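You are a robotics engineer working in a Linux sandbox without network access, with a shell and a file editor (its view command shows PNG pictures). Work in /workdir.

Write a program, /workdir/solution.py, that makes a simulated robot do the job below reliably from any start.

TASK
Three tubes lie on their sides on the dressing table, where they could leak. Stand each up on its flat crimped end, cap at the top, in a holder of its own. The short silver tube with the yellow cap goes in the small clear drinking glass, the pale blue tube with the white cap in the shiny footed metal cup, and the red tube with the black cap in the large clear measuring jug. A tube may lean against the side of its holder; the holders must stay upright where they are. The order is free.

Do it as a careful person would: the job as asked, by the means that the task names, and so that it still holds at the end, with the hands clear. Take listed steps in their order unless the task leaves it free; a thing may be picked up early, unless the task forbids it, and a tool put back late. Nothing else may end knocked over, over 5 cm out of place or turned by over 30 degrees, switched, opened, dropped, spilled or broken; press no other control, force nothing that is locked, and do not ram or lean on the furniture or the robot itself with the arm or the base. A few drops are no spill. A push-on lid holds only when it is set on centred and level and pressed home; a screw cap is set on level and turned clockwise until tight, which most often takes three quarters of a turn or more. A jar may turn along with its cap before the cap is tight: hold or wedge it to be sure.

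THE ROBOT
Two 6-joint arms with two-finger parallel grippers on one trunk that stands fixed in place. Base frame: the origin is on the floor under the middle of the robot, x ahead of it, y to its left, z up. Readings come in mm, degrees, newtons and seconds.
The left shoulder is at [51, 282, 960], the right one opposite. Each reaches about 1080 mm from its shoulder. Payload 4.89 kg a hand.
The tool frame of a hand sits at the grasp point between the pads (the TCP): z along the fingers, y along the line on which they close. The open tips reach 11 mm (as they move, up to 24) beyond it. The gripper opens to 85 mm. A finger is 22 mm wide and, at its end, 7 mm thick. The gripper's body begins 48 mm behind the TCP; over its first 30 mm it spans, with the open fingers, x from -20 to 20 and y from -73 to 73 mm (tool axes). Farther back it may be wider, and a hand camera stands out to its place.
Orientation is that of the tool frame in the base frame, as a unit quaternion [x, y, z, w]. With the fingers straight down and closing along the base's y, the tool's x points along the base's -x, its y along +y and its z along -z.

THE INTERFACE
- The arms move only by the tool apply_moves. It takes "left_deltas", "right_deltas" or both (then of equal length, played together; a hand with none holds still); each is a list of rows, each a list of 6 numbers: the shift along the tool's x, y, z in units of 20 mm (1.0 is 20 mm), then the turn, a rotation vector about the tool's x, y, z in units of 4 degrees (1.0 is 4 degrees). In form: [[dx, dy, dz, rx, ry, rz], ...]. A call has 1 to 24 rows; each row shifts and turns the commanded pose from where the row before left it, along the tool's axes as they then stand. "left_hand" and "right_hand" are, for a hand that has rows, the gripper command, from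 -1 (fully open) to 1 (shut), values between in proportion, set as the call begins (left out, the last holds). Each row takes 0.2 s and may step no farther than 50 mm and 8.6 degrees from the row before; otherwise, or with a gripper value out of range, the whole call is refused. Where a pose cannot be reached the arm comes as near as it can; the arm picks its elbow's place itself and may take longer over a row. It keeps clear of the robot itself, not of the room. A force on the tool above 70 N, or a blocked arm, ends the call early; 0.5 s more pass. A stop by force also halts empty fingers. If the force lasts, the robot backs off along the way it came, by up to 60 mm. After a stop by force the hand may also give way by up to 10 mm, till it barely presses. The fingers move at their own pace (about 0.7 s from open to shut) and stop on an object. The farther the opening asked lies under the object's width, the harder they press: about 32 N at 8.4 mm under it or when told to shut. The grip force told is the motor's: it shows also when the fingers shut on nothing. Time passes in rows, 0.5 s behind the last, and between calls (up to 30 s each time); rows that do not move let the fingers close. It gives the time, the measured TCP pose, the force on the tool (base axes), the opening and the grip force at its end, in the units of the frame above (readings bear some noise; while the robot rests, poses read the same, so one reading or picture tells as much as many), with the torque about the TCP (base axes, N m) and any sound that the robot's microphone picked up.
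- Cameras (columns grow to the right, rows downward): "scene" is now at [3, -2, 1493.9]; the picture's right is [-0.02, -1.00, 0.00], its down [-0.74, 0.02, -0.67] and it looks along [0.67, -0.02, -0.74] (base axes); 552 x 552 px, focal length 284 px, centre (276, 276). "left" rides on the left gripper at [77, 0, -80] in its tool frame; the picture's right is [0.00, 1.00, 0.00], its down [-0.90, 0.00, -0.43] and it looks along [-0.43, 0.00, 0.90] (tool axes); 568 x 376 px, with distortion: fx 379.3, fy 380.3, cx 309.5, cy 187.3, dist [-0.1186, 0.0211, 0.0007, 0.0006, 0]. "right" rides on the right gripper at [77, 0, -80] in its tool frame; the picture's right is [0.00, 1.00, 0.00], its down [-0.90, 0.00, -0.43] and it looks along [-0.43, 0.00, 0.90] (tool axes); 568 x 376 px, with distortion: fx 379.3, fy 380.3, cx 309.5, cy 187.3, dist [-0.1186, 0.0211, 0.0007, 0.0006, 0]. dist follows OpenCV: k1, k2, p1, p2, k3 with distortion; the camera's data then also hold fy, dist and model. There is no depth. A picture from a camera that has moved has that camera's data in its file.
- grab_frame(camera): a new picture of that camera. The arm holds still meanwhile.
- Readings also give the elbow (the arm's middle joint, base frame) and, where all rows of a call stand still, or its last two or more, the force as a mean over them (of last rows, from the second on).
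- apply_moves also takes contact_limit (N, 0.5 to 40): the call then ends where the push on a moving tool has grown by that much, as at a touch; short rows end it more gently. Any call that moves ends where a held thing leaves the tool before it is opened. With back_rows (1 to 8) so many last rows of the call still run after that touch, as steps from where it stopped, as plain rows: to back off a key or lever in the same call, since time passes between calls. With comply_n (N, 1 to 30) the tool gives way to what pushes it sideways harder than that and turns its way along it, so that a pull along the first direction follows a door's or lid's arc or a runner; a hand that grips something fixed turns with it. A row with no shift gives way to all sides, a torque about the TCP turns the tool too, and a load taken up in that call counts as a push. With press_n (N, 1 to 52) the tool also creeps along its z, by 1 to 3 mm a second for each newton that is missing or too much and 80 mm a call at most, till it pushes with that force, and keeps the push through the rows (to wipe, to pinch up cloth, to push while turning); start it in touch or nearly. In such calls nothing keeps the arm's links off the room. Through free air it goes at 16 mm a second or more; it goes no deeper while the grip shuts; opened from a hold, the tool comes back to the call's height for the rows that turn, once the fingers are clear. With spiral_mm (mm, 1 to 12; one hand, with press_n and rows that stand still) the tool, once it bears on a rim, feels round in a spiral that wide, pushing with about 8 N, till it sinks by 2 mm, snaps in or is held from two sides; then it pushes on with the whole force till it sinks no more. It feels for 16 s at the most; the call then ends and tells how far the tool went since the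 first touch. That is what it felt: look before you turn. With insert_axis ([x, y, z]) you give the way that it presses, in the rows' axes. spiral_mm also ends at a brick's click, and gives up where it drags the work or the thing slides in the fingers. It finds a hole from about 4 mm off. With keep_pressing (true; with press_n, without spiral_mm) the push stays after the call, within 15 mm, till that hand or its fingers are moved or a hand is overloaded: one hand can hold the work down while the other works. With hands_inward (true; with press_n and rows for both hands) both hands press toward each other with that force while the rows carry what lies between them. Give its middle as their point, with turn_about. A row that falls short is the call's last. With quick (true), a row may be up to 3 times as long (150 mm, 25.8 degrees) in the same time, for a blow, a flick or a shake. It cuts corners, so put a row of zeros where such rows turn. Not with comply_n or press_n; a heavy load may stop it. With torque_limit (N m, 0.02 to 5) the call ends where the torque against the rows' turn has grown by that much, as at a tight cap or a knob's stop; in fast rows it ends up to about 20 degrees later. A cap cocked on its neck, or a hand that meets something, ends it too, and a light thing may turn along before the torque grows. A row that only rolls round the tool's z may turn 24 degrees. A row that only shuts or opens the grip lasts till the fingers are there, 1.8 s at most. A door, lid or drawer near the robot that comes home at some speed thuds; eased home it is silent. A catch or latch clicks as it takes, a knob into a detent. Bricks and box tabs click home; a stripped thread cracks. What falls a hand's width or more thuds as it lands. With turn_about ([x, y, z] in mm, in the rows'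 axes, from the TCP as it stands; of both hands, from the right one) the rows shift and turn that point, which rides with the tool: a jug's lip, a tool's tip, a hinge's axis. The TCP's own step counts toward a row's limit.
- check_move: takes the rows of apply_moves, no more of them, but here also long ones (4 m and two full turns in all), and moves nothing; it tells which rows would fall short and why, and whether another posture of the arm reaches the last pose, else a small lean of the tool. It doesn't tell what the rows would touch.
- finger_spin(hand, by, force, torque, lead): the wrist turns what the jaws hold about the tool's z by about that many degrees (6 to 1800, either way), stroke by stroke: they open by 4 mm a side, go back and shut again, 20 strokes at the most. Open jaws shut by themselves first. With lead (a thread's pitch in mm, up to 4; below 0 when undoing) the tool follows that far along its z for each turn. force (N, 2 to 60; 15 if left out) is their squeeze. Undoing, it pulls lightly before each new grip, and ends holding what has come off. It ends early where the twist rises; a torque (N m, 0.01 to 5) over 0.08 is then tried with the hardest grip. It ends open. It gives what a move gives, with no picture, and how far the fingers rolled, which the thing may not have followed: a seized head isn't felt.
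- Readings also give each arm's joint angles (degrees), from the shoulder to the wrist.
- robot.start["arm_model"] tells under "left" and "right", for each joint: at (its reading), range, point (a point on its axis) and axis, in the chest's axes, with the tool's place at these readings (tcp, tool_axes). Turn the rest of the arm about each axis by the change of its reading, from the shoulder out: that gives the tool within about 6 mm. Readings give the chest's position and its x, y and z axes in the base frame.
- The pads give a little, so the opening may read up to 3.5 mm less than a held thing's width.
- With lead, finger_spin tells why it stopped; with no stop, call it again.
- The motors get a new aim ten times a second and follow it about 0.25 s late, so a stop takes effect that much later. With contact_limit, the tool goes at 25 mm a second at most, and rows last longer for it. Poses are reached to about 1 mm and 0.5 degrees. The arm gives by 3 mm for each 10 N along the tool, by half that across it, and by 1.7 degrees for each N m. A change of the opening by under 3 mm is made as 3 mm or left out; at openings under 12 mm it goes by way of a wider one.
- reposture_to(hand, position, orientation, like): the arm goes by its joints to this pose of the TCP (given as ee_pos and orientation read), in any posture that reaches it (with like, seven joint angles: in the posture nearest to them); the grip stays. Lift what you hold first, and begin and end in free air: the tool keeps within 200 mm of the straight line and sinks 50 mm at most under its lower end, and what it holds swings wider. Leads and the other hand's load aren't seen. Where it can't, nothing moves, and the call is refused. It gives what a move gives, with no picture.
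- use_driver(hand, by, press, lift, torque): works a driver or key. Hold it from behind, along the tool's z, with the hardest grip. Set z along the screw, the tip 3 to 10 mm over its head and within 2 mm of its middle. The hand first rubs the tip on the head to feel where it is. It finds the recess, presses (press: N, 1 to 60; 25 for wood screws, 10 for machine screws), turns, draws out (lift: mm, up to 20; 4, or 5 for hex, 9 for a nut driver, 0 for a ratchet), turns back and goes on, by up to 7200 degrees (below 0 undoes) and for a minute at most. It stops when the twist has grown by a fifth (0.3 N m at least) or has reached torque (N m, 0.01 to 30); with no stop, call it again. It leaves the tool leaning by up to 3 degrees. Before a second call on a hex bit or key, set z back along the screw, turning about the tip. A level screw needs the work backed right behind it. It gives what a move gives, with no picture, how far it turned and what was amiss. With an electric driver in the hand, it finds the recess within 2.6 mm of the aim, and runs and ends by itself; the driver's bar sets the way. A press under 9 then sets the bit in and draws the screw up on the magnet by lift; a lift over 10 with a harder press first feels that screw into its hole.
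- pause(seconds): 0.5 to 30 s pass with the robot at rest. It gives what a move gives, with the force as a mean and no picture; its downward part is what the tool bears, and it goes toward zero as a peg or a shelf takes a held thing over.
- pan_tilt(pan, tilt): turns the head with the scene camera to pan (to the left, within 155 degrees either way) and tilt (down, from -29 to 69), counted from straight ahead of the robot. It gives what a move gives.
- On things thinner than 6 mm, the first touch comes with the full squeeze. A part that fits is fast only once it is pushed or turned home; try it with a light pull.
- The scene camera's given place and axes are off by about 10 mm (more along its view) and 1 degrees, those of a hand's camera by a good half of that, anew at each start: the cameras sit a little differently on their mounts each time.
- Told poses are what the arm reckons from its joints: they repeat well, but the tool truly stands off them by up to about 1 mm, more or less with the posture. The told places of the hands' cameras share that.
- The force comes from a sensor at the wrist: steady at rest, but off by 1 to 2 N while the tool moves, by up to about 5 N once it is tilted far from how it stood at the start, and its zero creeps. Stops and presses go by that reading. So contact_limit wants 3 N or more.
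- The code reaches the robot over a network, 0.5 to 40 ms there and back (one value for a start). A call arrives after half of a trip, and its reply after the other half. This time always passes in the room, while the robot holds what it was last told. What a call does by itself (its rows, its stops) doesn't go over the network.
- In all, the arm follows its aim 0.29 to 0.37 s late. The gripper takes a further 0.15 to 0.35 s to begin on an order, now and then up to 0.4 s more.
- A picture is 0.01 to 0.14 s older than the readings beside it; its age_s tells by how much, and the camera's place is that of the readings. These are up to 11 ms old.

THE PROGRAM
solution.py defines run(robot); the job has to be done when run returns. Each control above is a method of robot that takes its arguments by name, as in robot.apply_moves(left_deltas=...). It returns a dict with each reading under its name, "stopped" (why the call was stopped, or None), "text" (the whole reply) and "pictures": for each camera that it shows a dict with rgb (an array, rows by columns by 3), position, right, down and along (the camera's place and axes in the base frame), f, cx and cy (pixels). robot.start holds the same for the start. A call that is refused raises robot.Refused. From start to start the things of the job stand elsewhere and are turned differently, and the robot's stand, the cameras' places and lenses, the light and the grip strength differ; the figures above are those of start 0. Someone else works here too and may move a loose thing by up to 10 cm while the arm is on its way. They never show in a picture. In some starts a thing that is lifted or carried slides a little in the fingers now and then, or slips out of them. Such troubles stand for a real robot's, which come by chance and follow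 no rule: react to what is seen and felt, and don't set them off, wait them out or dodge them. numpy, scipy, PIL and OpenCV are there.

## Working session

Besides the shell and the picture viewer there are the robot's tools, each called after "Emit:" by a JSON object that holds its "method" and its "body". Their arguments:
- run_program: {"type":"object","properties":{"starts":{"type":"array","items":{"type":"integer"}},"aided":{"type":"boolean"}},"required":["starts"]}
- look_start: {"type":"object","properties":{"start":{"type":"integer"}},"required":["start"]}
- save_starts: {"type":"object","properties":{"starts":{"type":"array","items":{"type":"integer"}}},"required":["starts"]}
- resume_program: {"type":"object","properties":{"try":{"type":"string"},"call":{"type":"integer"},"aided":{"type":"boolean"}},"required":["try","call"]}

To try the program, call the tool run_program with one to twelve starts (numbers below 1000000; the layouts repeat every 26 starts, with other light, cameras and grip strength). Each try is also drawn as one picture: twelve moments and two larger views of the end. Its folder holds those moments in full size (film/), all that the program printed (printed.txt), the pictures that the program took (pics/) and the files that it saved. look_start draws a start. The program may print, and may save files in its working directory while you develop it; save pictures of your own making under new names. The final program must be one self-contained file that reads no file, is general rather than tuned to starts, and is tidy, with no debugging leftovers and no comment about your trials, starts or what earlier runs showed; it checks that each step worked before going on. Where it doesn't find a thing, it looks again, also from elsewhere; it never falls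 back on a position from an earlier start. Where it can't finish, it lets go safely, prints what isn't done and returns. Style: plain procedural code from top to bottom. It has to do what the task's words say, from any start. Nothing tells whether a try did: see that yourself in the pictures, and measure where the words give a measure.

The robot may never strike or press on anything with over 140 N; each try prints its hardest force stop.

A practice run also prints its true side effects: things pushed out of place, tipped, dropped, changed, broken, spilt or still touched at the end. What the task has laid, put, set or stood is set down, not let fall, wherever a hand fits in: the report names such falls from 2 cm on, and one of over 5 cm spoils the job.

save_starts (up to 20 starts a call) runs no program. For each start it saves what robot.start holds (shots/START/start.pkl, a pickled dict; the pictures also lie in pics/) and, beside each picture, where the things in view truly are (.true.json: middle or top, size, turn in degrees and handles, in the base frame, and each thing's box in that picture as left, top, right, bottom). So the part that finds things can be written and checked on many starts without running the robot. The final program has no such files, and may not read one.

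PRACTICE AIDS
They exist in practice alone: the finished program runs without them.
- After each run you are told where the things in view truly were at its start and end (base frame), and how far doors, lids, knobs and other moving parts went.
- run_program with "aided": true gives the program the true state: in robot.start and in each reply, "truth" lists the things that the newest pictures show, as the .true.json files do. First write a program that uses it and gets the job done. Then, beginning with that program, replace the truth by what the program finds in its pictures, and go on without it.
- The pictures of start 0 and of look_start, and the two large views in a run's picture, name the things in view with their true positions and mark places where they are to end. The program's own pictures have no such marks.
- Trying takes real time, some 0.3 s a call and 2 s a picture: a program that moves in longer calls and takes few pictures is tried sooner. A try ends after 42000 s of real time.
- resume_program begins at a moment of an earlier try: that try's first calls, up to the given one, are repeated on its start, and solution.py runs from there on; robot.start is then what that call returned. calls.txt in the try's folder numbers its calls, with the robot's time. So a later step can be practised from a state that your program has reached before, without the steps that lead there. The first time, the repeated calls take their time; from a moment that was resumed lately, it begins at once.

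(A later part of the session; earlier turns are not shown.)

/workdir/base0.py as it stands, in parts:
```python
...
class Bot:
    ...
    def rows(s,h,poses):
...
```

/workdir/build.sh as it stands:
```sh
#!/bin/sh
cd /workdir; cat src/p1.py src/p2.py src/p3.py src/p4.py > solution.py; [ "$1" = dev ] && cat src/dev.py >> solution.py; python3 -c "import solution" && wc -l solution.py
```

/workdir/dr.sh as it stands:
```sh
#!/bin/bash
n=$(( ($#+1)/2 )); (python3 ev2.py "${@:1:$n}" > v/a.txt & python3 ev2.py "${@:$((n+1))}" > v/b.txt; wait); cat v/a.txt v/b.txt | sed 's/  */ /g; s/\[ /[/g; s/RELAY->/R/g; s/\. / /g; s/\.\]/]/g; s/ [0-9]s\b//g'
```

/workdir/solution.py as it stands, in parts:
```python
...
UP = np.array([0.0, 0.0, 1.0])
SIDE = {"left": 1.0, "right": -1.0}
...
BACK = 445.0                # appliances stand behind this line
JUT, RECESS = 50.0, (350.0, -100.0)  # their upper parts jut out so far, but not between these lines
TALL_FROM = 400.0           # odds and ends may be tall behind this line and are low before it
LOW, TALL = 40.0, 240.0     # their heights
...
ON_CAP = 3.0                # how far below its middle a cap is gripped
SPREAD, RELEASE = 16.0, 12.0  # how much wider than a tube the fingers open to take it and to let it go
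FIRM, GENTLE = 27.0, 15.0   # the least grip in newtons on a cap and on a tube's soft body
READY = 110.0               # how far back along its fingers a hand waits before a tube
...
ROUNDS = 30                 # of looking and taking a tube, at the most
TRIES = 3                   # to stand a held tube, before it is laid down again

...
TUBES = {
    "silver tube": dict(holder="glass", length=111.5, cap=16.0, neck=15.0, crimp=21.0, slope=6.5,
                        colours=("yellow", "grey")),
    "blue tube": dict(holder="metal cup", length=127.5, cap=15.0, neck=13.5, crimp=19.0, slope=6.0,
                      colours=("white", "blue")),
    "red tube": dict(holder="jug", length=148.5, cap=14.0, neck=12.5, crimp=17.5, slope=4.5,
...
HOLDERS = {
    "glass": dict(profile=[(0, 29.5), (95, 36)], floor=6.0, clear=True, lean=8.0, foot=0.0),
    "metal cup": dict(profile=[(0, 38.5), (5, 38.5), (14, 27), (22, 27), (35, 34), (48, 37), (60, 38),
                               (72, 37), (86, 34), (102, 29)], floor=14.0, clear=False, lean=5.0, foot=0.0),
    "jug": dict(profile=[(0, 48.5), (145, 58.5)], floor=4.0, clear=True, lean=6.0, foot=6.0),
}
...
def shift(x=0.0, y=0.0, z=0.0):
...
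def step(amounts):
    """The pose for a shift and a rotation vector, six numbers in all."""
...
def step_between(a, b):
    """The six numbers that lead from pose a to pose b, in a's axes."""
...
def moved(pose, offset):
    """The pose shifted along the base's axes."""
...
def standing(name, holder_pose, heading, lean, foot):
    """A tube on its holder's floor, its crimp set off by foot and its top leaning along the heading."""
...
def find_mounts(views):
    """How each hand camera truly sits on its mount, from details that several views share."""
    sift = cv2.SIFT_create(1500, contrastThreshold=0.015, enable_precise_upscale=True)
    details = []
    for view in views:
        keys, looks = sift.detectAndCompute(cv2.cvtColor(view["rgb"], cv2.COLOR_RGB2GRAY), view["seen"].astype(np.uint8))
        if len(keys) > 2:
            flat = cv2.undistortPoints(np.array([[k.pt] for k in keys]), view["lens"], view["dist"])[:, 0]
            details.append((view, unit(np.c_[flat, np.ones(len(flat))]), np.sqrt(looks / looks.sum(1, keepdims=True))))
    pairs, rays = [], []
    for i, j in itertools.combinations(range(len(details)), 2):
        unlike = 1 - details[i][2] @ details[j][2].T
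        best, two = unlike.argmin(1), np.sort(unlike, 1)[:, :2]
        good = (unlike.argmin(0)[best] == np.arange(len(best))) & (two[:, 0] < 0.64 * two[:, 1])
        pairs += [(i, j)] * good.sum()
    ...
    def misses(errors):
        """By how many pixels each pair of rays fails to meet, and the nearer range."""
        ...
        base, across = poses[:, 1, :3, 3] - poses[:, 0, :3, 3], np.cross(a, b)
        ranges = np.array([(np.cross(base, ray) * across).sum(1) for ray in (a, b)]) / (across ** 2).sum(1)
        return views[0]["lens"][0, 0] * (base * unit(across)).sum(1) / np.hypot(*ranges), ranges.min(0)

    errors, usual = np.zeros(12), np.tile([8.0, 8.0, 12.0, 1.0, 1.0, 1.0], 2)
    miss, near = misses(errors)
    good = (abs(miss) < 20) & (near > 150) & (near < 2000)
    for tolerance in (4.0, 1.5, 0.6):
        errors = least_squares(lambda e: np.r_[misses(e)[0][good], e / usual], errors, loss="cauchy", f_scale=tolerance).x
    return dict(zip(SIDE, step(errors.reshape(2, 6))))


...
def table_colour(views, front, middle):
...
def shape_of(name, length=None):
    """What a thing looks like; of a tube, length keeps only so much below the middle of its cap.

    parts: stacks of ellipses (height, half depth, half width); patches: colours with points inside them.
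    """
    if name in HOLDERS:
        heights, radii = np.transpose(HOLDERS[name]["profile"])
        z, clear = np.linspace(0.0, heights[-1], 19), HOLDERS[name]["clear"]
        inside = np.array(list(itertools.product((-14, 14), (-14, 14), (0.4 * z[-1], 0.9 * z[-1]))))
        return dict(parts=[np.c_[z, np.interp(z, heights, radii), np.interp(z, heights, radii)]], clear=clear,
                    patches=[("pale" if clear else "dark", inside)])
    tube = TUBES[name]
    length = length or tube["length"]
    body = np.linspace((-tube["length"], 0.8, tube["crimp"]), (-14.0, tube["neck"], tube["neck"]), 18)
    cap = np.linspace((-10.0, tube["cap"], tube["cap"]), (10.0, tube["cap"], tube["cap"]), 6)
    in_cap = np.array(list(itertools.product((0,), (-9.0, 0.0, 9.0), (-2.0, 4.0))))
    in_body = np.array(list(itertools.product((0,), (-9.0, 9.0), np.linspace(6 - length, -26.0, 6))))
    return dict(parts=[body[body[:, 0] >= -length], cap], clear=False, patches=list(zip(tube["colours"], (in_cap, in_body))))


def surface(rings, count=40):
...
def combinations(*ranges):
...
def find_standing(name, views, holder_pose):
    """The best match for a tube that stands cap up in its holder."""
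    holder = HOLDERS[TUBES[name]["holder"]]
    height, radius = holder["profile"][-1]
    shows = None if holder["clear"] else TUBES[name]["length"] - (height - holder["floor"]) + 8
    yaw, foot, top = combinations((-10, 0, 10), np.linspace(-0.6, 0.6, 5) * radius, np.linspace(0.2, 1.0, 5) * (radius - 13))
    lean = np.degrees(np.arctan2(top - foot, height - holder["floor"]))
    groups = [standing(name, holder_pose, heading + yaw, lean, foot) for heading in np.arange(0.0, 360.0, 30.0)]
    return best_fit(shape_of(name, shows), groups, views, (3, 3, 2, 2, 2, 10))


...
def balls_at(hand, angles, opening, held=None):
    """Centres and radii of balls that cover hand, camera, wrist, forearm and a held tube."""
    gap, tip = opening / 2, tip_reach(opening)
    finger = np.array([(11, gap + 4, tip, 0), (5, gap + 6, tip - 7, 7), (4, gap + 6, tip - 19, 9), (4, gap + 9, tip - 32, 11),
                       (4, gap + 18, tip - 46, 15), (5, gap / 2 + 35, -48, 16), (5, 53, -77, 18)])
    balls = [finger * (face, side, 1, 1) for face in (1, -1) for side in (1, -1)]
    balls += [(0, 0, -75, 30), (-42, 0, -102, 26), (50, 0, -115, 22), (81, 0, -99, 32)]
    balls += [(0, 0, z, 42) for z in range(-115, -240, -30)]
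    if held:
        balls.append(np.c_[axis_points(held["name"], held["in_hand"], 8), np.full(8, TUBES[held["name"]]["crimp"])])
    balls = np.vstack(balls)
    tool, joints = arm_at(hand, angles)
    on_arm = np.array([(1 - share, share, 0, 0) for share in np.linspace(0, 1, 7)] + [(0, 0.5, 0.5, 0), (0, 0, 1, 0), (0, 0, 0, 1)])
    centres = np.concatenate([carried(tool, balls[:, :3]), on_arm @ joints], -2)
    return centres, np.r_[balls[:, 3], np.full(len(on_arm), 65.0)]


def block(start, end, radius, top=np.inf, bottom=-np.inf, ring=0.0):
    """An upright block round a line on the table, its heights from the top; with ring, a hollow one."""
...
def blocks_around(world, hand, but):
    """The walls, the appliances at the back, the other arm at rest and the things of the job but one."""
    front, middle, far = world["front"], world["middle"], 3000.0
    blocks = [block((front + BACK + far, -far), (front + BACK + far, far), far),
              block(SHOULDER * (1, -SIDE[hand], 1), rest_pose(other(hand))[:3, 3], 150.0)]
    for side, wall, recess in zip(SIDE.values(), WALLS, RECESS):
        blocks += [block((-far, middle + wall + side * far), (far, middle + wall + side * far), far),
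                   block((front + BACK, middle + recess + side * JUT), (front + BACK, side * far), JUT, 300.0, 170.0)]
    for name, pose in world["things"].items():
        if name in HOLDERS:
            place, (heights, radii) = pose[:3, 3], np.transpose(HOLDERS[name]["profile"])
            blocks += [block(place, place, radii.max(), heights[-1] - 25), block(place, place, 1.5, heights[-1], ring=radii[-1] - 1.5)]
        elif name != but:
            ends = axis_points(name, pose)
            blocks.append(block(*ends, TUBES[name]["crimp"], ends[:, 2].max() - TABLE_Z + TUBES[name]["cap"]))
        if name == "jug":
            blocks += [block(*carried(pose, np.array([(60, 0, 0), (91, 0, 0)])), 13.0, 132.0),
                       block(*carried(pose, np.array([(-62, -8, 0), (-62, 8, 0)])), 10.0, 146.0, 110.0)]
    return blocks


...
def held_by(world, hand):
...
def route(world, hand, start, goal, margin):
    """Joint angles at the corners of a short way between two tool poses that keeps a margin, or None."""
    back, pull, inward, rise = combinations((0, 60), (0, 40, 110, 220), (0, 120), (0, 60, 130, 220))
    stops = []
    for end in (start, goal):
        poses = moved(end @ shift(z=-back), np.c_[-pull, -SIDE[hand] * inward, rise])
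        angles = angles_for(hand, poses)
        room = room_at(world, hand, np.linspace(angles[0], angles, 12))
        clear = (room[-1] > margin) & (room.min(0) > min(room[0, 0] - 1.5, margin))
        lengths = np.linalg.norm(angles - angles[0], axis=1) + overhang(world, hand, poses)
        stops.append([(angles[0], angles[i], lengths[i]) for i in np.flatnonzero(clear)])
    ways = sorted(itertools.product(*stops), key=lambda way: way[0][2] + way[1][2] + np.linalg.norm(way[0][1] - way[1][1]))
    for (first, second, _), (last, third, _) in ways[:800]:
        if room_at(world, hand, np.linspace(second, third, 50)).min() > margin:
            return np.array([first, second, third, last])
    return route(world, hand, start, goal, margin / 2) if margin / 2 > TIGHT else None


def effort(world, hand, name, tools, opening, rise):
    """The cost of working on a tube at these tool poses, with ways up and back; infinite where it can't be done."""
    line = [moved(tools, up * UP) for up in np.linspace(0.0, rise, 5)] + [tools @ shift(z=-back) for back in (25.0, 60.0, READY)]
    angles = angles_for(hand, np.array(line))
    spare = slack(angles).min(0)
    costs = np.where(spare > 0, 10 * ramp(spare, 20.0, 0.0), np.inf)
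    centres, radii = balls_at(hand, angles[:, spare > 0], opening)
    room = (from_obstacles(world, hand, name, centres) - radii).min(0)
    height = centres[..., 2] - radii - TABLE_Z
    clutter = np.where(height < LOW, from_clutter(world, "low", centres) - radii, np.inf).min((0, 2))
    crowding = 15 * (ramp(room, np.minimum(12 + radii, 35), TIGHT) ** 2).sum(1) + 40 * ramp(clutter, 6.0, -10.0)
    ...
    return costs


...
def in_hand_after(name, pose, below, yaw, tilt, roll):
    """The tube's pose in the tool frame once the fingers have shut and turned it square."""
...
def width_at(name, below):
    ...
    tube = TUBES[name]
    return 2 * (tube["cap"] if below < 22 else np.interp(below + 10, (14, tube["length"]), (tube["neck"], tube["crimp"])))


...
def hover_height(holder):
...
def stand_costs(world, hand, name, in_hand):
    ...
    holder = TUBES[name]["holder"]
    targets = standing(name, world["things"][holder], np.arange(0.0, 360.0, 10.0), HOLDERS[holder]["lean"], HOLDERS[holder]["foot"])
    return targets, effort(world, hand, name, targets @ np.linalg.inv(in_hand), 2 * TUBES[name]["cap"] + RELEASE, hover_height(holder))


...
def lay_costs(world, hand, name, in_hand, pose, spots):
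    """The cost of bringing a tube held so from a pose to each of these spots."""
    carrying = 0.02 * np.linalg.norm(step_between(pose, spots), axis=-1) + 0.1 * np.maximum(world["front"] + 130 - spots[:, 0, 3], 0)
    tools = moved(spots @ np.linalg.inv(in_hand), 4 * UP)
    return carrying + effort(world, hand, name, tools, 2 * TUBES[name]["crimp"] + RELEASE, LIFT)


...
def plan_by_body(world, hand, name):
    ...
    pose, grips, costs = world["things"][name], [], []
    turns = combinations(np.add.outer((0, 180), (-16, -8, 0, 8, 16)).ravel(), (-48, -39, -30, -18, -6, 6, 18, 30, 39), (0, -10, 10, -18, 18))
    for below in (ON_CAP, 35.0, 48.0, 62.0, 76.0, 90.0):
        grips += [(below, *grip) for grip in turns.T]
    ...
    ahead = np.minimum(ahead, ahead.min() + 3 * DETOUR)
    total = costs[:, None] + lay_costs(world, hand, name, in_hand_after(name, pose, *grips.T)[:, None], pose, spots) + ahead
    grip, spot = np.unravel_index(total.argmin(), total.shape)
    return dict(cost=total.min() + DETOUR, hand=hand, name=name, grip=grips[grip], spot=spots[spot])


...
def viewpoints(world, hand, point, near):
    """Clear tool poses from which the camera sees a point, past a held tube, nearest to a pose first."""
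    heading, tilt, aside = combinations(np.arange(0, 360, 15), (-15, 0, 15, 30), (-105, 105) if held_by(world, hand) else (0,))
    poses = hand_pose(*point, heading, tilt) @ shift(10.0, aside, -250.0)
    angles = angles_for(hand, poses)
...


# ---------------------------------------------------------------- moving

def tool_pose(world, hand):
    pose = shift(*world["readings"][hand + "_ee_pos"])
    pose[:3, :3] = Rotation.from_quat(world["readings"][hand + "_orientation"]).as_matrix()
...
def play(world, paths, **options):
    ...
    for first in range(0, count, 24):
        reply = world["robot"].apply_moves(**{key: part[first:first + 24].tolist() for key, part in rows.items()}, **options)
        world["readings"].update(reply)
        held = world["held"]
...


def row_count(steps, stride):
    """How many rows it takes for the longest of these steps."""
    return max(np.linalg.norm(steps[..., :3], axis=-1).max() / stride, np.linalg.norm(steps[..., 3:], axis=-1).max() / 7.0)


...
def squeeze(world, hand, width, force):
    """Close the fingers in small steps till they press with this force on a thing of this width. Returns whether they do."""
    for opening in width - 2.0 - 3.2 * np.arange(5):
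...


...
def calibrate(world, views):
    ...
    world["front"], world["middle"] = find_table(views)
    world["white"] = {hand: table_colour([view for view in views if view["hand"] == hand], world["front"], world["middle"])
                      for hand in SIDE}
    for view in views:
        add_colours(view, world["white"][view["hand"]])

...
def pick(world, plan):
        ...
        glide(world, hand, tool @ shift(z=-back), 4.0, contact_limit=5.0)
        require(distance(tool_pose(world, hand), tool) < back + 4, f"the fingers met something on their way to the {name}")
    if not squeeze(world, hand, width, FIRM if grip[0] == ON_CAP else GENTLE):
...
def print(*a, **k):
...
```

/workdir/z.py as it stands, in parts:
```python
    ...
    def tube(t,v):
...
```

```bash
cd /workdir && python3 - <<'EOF'
def sub(f,a,b):
    s=open(f).read(); assert s.count(a)==1,(f,a,s.count(a)); open(f,'w').write(s.replace(a,b))
P1,P2,P3,P4=('src/p%d.py'%k for k in (1,2,3,4))
sub(P1,'''JUT, RECESS = 50.0, (350.0, -100.0)  # their upper parts jut out so far, but not between these lines
''','''JUT = 50.0                  # how far their upper parts jut out
RECESS = (350.0, -100.0)    # between these lines nothing juts out
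''')
sub(P1,'''SPREAD, RELEASE = 16.0, 12.0  # how much wider than a tube the fingers open to take it and to let it go
''','''SPREAD = 16.0               # how much wider than a tube the fingers open to take it
RELEASE = 12.0              # and to let it go
''')
sub(P1,'''TRIES = 3                   # to stand a held tube, before it is laid down again''','''TRIES = 3                   # to stand a held tube, or to find a next step, before that is given up''')
sub(P2,'''        keys, looks = sift.detectAndCompute(cv2.cvtColor(view["rgb"], cv2.COLOR_RGB2GRAY), view["seen"].astype(np.uint8))
''','''        grey = cv2.cvtColor(view["rgb"], cv2.COLOR_RGB2GRAY)
        keys, looks = sift.detectAndCompute(grey, view["seen"].astype(np.uint8))
''')
sub(P2,'''        errors = least_squares(lambda e: np.r_[misses(e)[0][good], e / usual], errors, loss="cauchy", f_scale=tolerance).x
''','''        errors = least_squares(lambda e: np.r_[misses(e)[0][good], e / usual], errors,
                               loss="cauchy", f_scale=tolerance).x
''')
sub(P2,'''    return dict(parts=[body[body[:, 0] >= -length], cap], clear=False, patches=list(zip(tube["colours"], (in_cap, in_body))))
''','''    return dict(parts=[body[body[:, 0] >= -length], cap], clear=False,
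                patches=list(zip(tube["colours"], (in_cap, in_body))))
''')
sub(P2,'''    yaw, foot, top = combinations((-10, 0, 10), np.linspace(-0.6, 0.6, 5) * radius, np.linspace(0.2, 1.0, 5) * (radius - 13))
''','''    yaw, foot, top = combinations((-10, 0, 10), np.linspace(-0.6, 0.6, 5) * radius,
                                  np.linspace(0.2, 1.0, 5) * (radius - 13))
''')
sub(P3,'''    finger = np.array([(11, gap + 4, tip, 0), (5, gap + 6, tip - 7, 7), (4, gap + 6, tip - 19, 9), (4, gap + 9, tip - 32, 11),
                       (4, gap + 18, tip - 46, 15), (5, gap / 2 + 35, -48, 16), (5, 53, -77, 18)])
''','''    finger = np.array([(11, gap + 4, tip, 0), (5, gap + 6, tip - 7, 7), (4, gap + 6, tip - 19, 9),
                       (4, gap + 9, tip - 32, 11), (4, gap + 18, tip - 46, 15), (5, gap / 2 + 35, -48, 16),
                       (5, 53, -77, 18)])
''')
sub(P3,'''    on_arm = np.array([(1 - share, share, 0, 0) for share in np.linspace(0, 1, 7)] + [(0, 0.5, 0.5, 0), (0, 0, 1, 0), (0, 0, 0, 1)])
''','''    on_arm = np.vstack([np.linspace((1, 0, 0, 0), (0, 1, 0, 0), 7), (0, 0.5, 0.5, 0), (0, 0, 1, 0), (0, 0, 0, 1)])
''')
sub(P3,'''            blocks += [block(place, place, radii.max(), heights[-1] - 25), block(place, place, 1.5, heights[-1], ring=radii[-1] - 1.5)]
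''','''            blocks += [block(place, place, radii.max(), heights[-1] - 25),
                       block(place, place, 1.5, heights[-1], ring=radii[-1] - 1.5)]
''')
sub(P3,'''    ways = sorted(itertools.product(*stops), key=lambda way: way[0][2] + way[1][2] + np.linalg.norm(way[0][1] - way[1][1]))
''','''    ways = sorted(itertools.product(*stops),
                  key=lambda way: way[0][2] + way[1][2] + np.linalg.norm(way[0][1] - way[1][1]))
''')
sub(P3,'''    line = [moved(tools, up * UP) for up in np.linspace(0.0, rise, 5)] + [tools @ shift(z=-back) for back in (25.0, 60.0, READY)]
''','''    line = [moved(tools, up * UP) for up in np.linspace(0.0, rise, 5)]
    line += [tools @ shift(z=-back) for back in (25.0, 60.0, READY)]
''')
sub(P3,'''    return 2 * (tube["cap"] if below < 22 else np.interp(below + 10, (14, tube["length"]), (tube["neck"], tube["crimp"])))
''','''    if below < 22:
        return 2 * tube["cap"]
    return 2 * np.interp(below + 10, (14, tube["length"]), (tube["neck"], tube["crimp"]))
''')
sub(P3,'''    targets = standing(name, world["things"][holder], np.arange(0.0, 360.0, 10.0), HOLDERS[holder]["lean"], HOLDERS[holder]["foot"])
    return targets, effort(world, hand, name, targets @ np.linalg.inv(in_hand), 2 * TUBES[name]["cap"] + RELEASE, hover_height(holder))
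''','''    headings, opening = np.arange(0.0, 360.0, 10.0), 2 * TUBES[name]["cap"] + RELEASE
    targets = standing(name, world["things"][holder], headings, HOLDERS[holder]["lean"], HOLDERS[holder]["foot"])
    return targets, effort(world, hand, name, targets @ np.linalg.inv(in_hand), opening, hover_height(holder))
''')
sub(P3,'''    carrying = 0.02 * np.linalg.norm(step_between(pose, spots), axis=-1) + 0.1 * np.maximum(world["front"] + 130 - spots[:, 0, 3], 0)
    tools = moved(spots @ np.linalg.inv(in_hand), 4 * UP)
    return carrying + effort(''','''    carrying = 0.02 * np.linalg.norm(step_between(pose, spots), axis=-1)
    near_edge = 0.1 * np.maximum(world["front"] + 130 - spots[:, 0, 3], 0)
    tools = moved(spots @ np.linalg.inv(in_hand), 4 * UP)
    return carrying + near_edge + effort(''')
sub(P3,'''    turns = combinations(np.add.outer((0, 180), (-16, -8, 0, 8, 16)).ravel(), (-48, -39, -30, -18, -6, 6, 18, 30, 39), (0, -10, 10, -18, 18))
''','''    yaws = np.add.outer((0, 180), (-16, -8, 0, 8, 16)).ravel()
    turns = combinations(yaws, (-48, -39, -30, -18, -6, 6, 18, 30, 39), (0, -10, 10, -18, 18))
''')
sub(P3,'''    total = costs[:, None] + lay_costs(world, hand, name, in_hand_after(name, pose, *grips.T)[:, None], pose, spots) + ahead
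''','''    in_hand = in_hand_after(name, pose, *grips.T)
    total = costs[:, None] + lay_costs(world, hand, name, in_hand[:, None], pose, spots) + ahead
''')
sub(P3,'''    heading, tilt, aside = combinations(np.arange(0, 360, 15), (-15, 0, 15, 30), (-105, 105) if held_by(world, hand) else (0,))
''','''    asides = (-105, 105) if held_by(world, hand) else (0,)
    heading, tilt, aside = combinations(np.arange(0, 360, 15), (-15, 0, 15, 30), asides)
''')
sub(P4,'''        reply = world["robot"].apply_moves(**{key: part[first:first + 24].tolist() for key, part in rows.items()}, **options)
''','''        deltas = {key: part[first:first + 24].tolist() for key, part in rows.items()}
        reply = world["robot"].apply_moves(**deltas, **options)
''')
sub(P4,'''    return max(np.linalg.norm(steps[..., :3], axis=-1).max() / stride, np.linalg.norm(steps[..., 3:], axis=-1).max() / 7.0)
''','''    length, angle = (np.linalg.norm(part, axis=-1).max() for part in (steps[..., :3], steps[..., 3:]))
    return max(length / stride, angle / 7.0)
''')
sub(P4,'''"""Close the fingers in small steps till they press with this force on a thing of this width. Returns whether they do."""''','''"""Close the fingers step by step. Returns whether they come to press with this force on a thing of this width."""''')
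sub(P4,'''    world["white"] = {hand: table_colour([view for view in views if view["hand"] == hand], world["front"], world["middle"])
                      for hand in SIDE}
''','''    by_hand = {hand: [view for view in views if view["hand"] == hand] for hand in SIDE}
    world["white"] = {hand: table_colour(own, world["front"], world["middle"]) for hand, own in by_hand.items()}
''')
sub(P4,'''f"the fingers met something on their way to the {name}")''','''f"the fingers met something short of the {name}")''')
sub(P4,'''# ---------------------------------------------------------------- moving
''','''# ---------------------------------------------------------------- moving
# The world is a dict of what is known: the last readings, the table, the poses of the things, the held tube,
# the grips that have failed and the way out of a narrow place. A step that fails raises a RuntimeError.
''')
EOF
awk 'length>120{print FILENAME":"FNR": "$0}' src/p[1-4].py; ./build.sh; timeout 500 ./dr.sh runs/013_start{0,10} runs/014_start{22,6}; sed -n '/^def pick/,$p' solution.py
```

```text
1191 solution.py
0 b l [3 0 18 0] c57 R[858 232] -120 | b l [3 0 -42 0] c1 | r r [3 0 -6 0] c58 R[738 -128] -60 | r r [3 0 -42 0] c4 | s l [3 0 18 0] c79 R[818 112] -120 | s r [3 0 -48 0] c22
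10 r r [3 0 30 0] c78 R[748 -58] -60 | r r [3 0 -42 0] c4 | b l [90 0 -6 0] c100 R[788 222] 60 | b l [3 0 -42 0] c0 | s l [76 0 -6 0] c136 R[788 142] -150 | s l [3 0 -48 0] c22
22 s l [3 0 -24 -10] c60 | b l [62 0 30 0] c97 R[740 190] 60 | b l [3 0 -42 0] c0 | r r [3 -16 -6 18] c150 R[700 230] -90 | r r [3 0 -42 0] c4
6 r r [3 0 6 0] c68 R[838 -100] 120 | r r [3 0 -42 0] c5 | s r [3 0 39 0] c94 R[798 20] 90 | s l [3 0 -42 -10] c25 | b l [90 0 30 0] c156 R[798 60] 60 | b l [3 0 -36 0] c5
def pick(world, plan):
    """Take a lying tube with the planned grip and lift it."""
    hand, name, grip = plan["hand"], plan["name"], plan["grip"]
    tool, width = grasp_at(name, world["things"][name], *grip), width_at(name, grip[0])
    world["failed"].append(tool[:3, 3])
    set_fingers(world, hand, width + SPREAD)
    travel(world, hand, tool @ shift(z=-READY))
    world["way_out"] = hand, tool @ shift(z=-READY)
    for back in (45.0, 0.0):
        confirm(world, name, look(world, hand))
        tool = grasp_at(name, world["things"][name], *grip)
        glide(world, hand, tool @ shift(z=-back), 4.0, contact_limit=5.0)
        require(distance(tool_pose(world, hand), tool) < back + 4, f"the fingers met something short of the {name}")
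    if not squeeze(world, hand, width, FIRM if grip[0] == ON_CAP else GENTLE):
        set_fingers(world, hand, width + SPREAD)
        raise RuntimeError(f"the fingers didn't close on the {name} as they should")
    world["failed"].pop()
    origin = world["things"].pop(name)
    world["held"] = dict(hand=hand, name=name, in_hand=in_hand_after(name, origin, *grip),
                         origin=origin, spot=plan["spot"], tries=0)
    world["way_out"] = hand, moved(tool, LIFT * UP)
    glide(world, hand, moved(tool, LIFT * UP), 8.0)
    world["way_out"] = None


def lower_near(world, tool):
    """Bring the held tube down to just above the tool pose at which it should touch. Returns whether it got there."""
    hand = world["held"]["hand"]
    world["way_out"] = hand, tool_pose(world, hand)
    return not glide(world, hand, moved(tool, NEAR * UP), 3.0, contact_limit=4.0)


def touch_down(world, tool):
    """Lower the held tube slowly till it touches. Returns how far above or below this tool pose it stops."""
    hand = world["held"]["hand"]
    glide(world, hand, moved(tool, -NEAR * UP), 1.0, contact_limit=3.0)
    return abs(tool_pose(world, hand)[2, 3] - tool[2, 3])


def let_go(world):
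    hand = world["held"]["hand"]
    release_record(world)
    set_fingers(world, hand, world["readings"][hand + "_width"] + RELEASE + 2)
    world["way_out"] = hand, tool_pose(world, hand) @ shift(z=-60.0)


def stand(world):
    """Stand the held tube in its holder."""
    held = world["held"]
    hand, name, holder = held["hand"], held["name"], TUBES[held["name"]]["holder"]
    require(holder in world["things"], f"the {holder} isn't to be seen")
    check_hold(world)
    targets, costs = stand_costs(world, hand, name, held["in_hand"])
    turning = angles_for(hand, targets @ np.linalg.inv(held["in_hand"])) - angles_for(hand, tool_pose(world, hand))
    choice = (costs + 0.02 * np.linalg.norm(turning, axis=1)).argmin()
    require(np.isfinite(costs[choice]), f"the hand can't get at the {holder}")
    rise = hover_height(holder) * UP

    above = moved(targets[choice] @ np.linalg.inv(held["in_hand"]), rise)
    view = look_at(world, hand, world["things"][holder][:3, 3] + 60 * UP, above)
    if view:
        confirm(world, holder, view)
    travel(world, hand, above)
    check_hold(world)
    targets, costs = stand_costs(world, hand, name, held["in_hand"])
    require(np.isfinite(costs[choice]), f"the {name} has shifted in the fingers")
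    tool = targets[choice] @ np.linalg.inv(held["in_hand"])
    glide(world, hand, moved(tool, rise))

    require(lower_near(world, tool), f"the {name} met something on its way into the {holder}")
    inside = is_inside(world, holder)
    require(touch_down(world, tool) < 10, f"the {name} didn't come to rest on the floor of the {holder}")
    require(inside or is_inside(world, holder), f"the {holder} isn't round the {name}")
    let_go(world)


def lay(world):
    """Lay the held tube on its planned spot, failing that on a free one, and in the end back where it came from."""
    held = world["held"]
    hand, name, last_try = held["hand"], held["name"], held["tries"] > TRIES + 2
    in_hand = seen_in_hand(world)
    if in_hand is not None and dot(in_hand[:3, 2], held["in_hand"][:3, 2]) < np.cos(np.radians(12.0)):
        held["in_hand"] = in_hand
    spot = held["origin"]
    if not last_try:
        planned = held["spot"] is not None and held["tries"] == 1
        spots = held["spot"][None] if planned else free_spots(world, hand, name)
        costs = lay_costs(world, hand, name, held["in_hand"], tool_pose(world, hand) @ held["in_hand"], spots)
        require(np.isfinite(costs).any(), f"there is no room to lay the {name} down")
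        spot = spots[costs.argmin()]
    tool = spot @ np.linalg.inv(held["in_hand"])
    travel(world, hand, moved(tool, LIFT * UP))
    lower_near(world, tool)
    require(touch_down(world, tool) < NEAR - 3 or last_try, f"the {name} didn't come to rest on the table")
    let_go(world)


def put_down(world):
    """Stand the held tube; lay it down if that was the plan or standing it has failed again and again."""
    held = world["held"]
    held["tries"] += 1
    if held["spot"] is None and held["tries"] <= TRIES:
        stand(world)
    else:
        lay(world)


def still_lying(world):
    return [name for name, tube in TUBES.items()
            if name in world["things"] and tube["holder"] in world["things"] and not is_standing(world, name)]


def run(robot):
    world = dict(robot=robot, readings=dict(robot.start), things={}, held=None, way_out=None, failed=[])
    idle = 0
    for number in range(ROUNDS + TRIES + 4):
        try:
            if "low" in world:
                retire(world)
            survey(world)
            if not world["held"]:
                if all(is_standing(world, name) for name in TUBES) or number >= ROUNDS or idle >= TRIES:
                    break
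                plan = best_plan(world, still_lying(world))
                idle = 0 if plan else idle + 1
                require(plan, "none of the tubes that are left can be found and reached")
                pick(world, plan)
            put_down(world)
        except (RuntimeError, ValueError, robot.Refused) as trouble:
            print(f"Looking again: {trouble}.")
    for name, tube in TUBES.items():
        if is_standing(world, name):
            print(f"The {name} stands in the {tube['holder']}.")
        else:
            print(f"Not done: the {name} isn't seen standing in the {tube['holder']}.")
```

```bash
cd /workdir && cp solution.py solution_final_a.py && python3 -c "
import random
random.seed(7); L=list(range(26)); random.shuffle(L)
S=[l+26*random.randrange(100,38000) for l in L]; print(S[:9],S[9:18],S[18:]); print(L)"
```

```text
[985955, 678501, 87096, 379296, 81959, 951130, 229516, 496073, 716793] [248396, 923897, 203317, 975405, 528232, 957242, 310550, 178199, 975895] [322715, 637147, 168612, 935897, 109584, 964248, 104160, 353532]
[9, 5, 22, 8, 7, 24, 14, 19, 25, 18, 13, 23, 15, 16, 0, 6, 21, 11, 3, 17, 2, 1, 20, 12, 4, 10]
```

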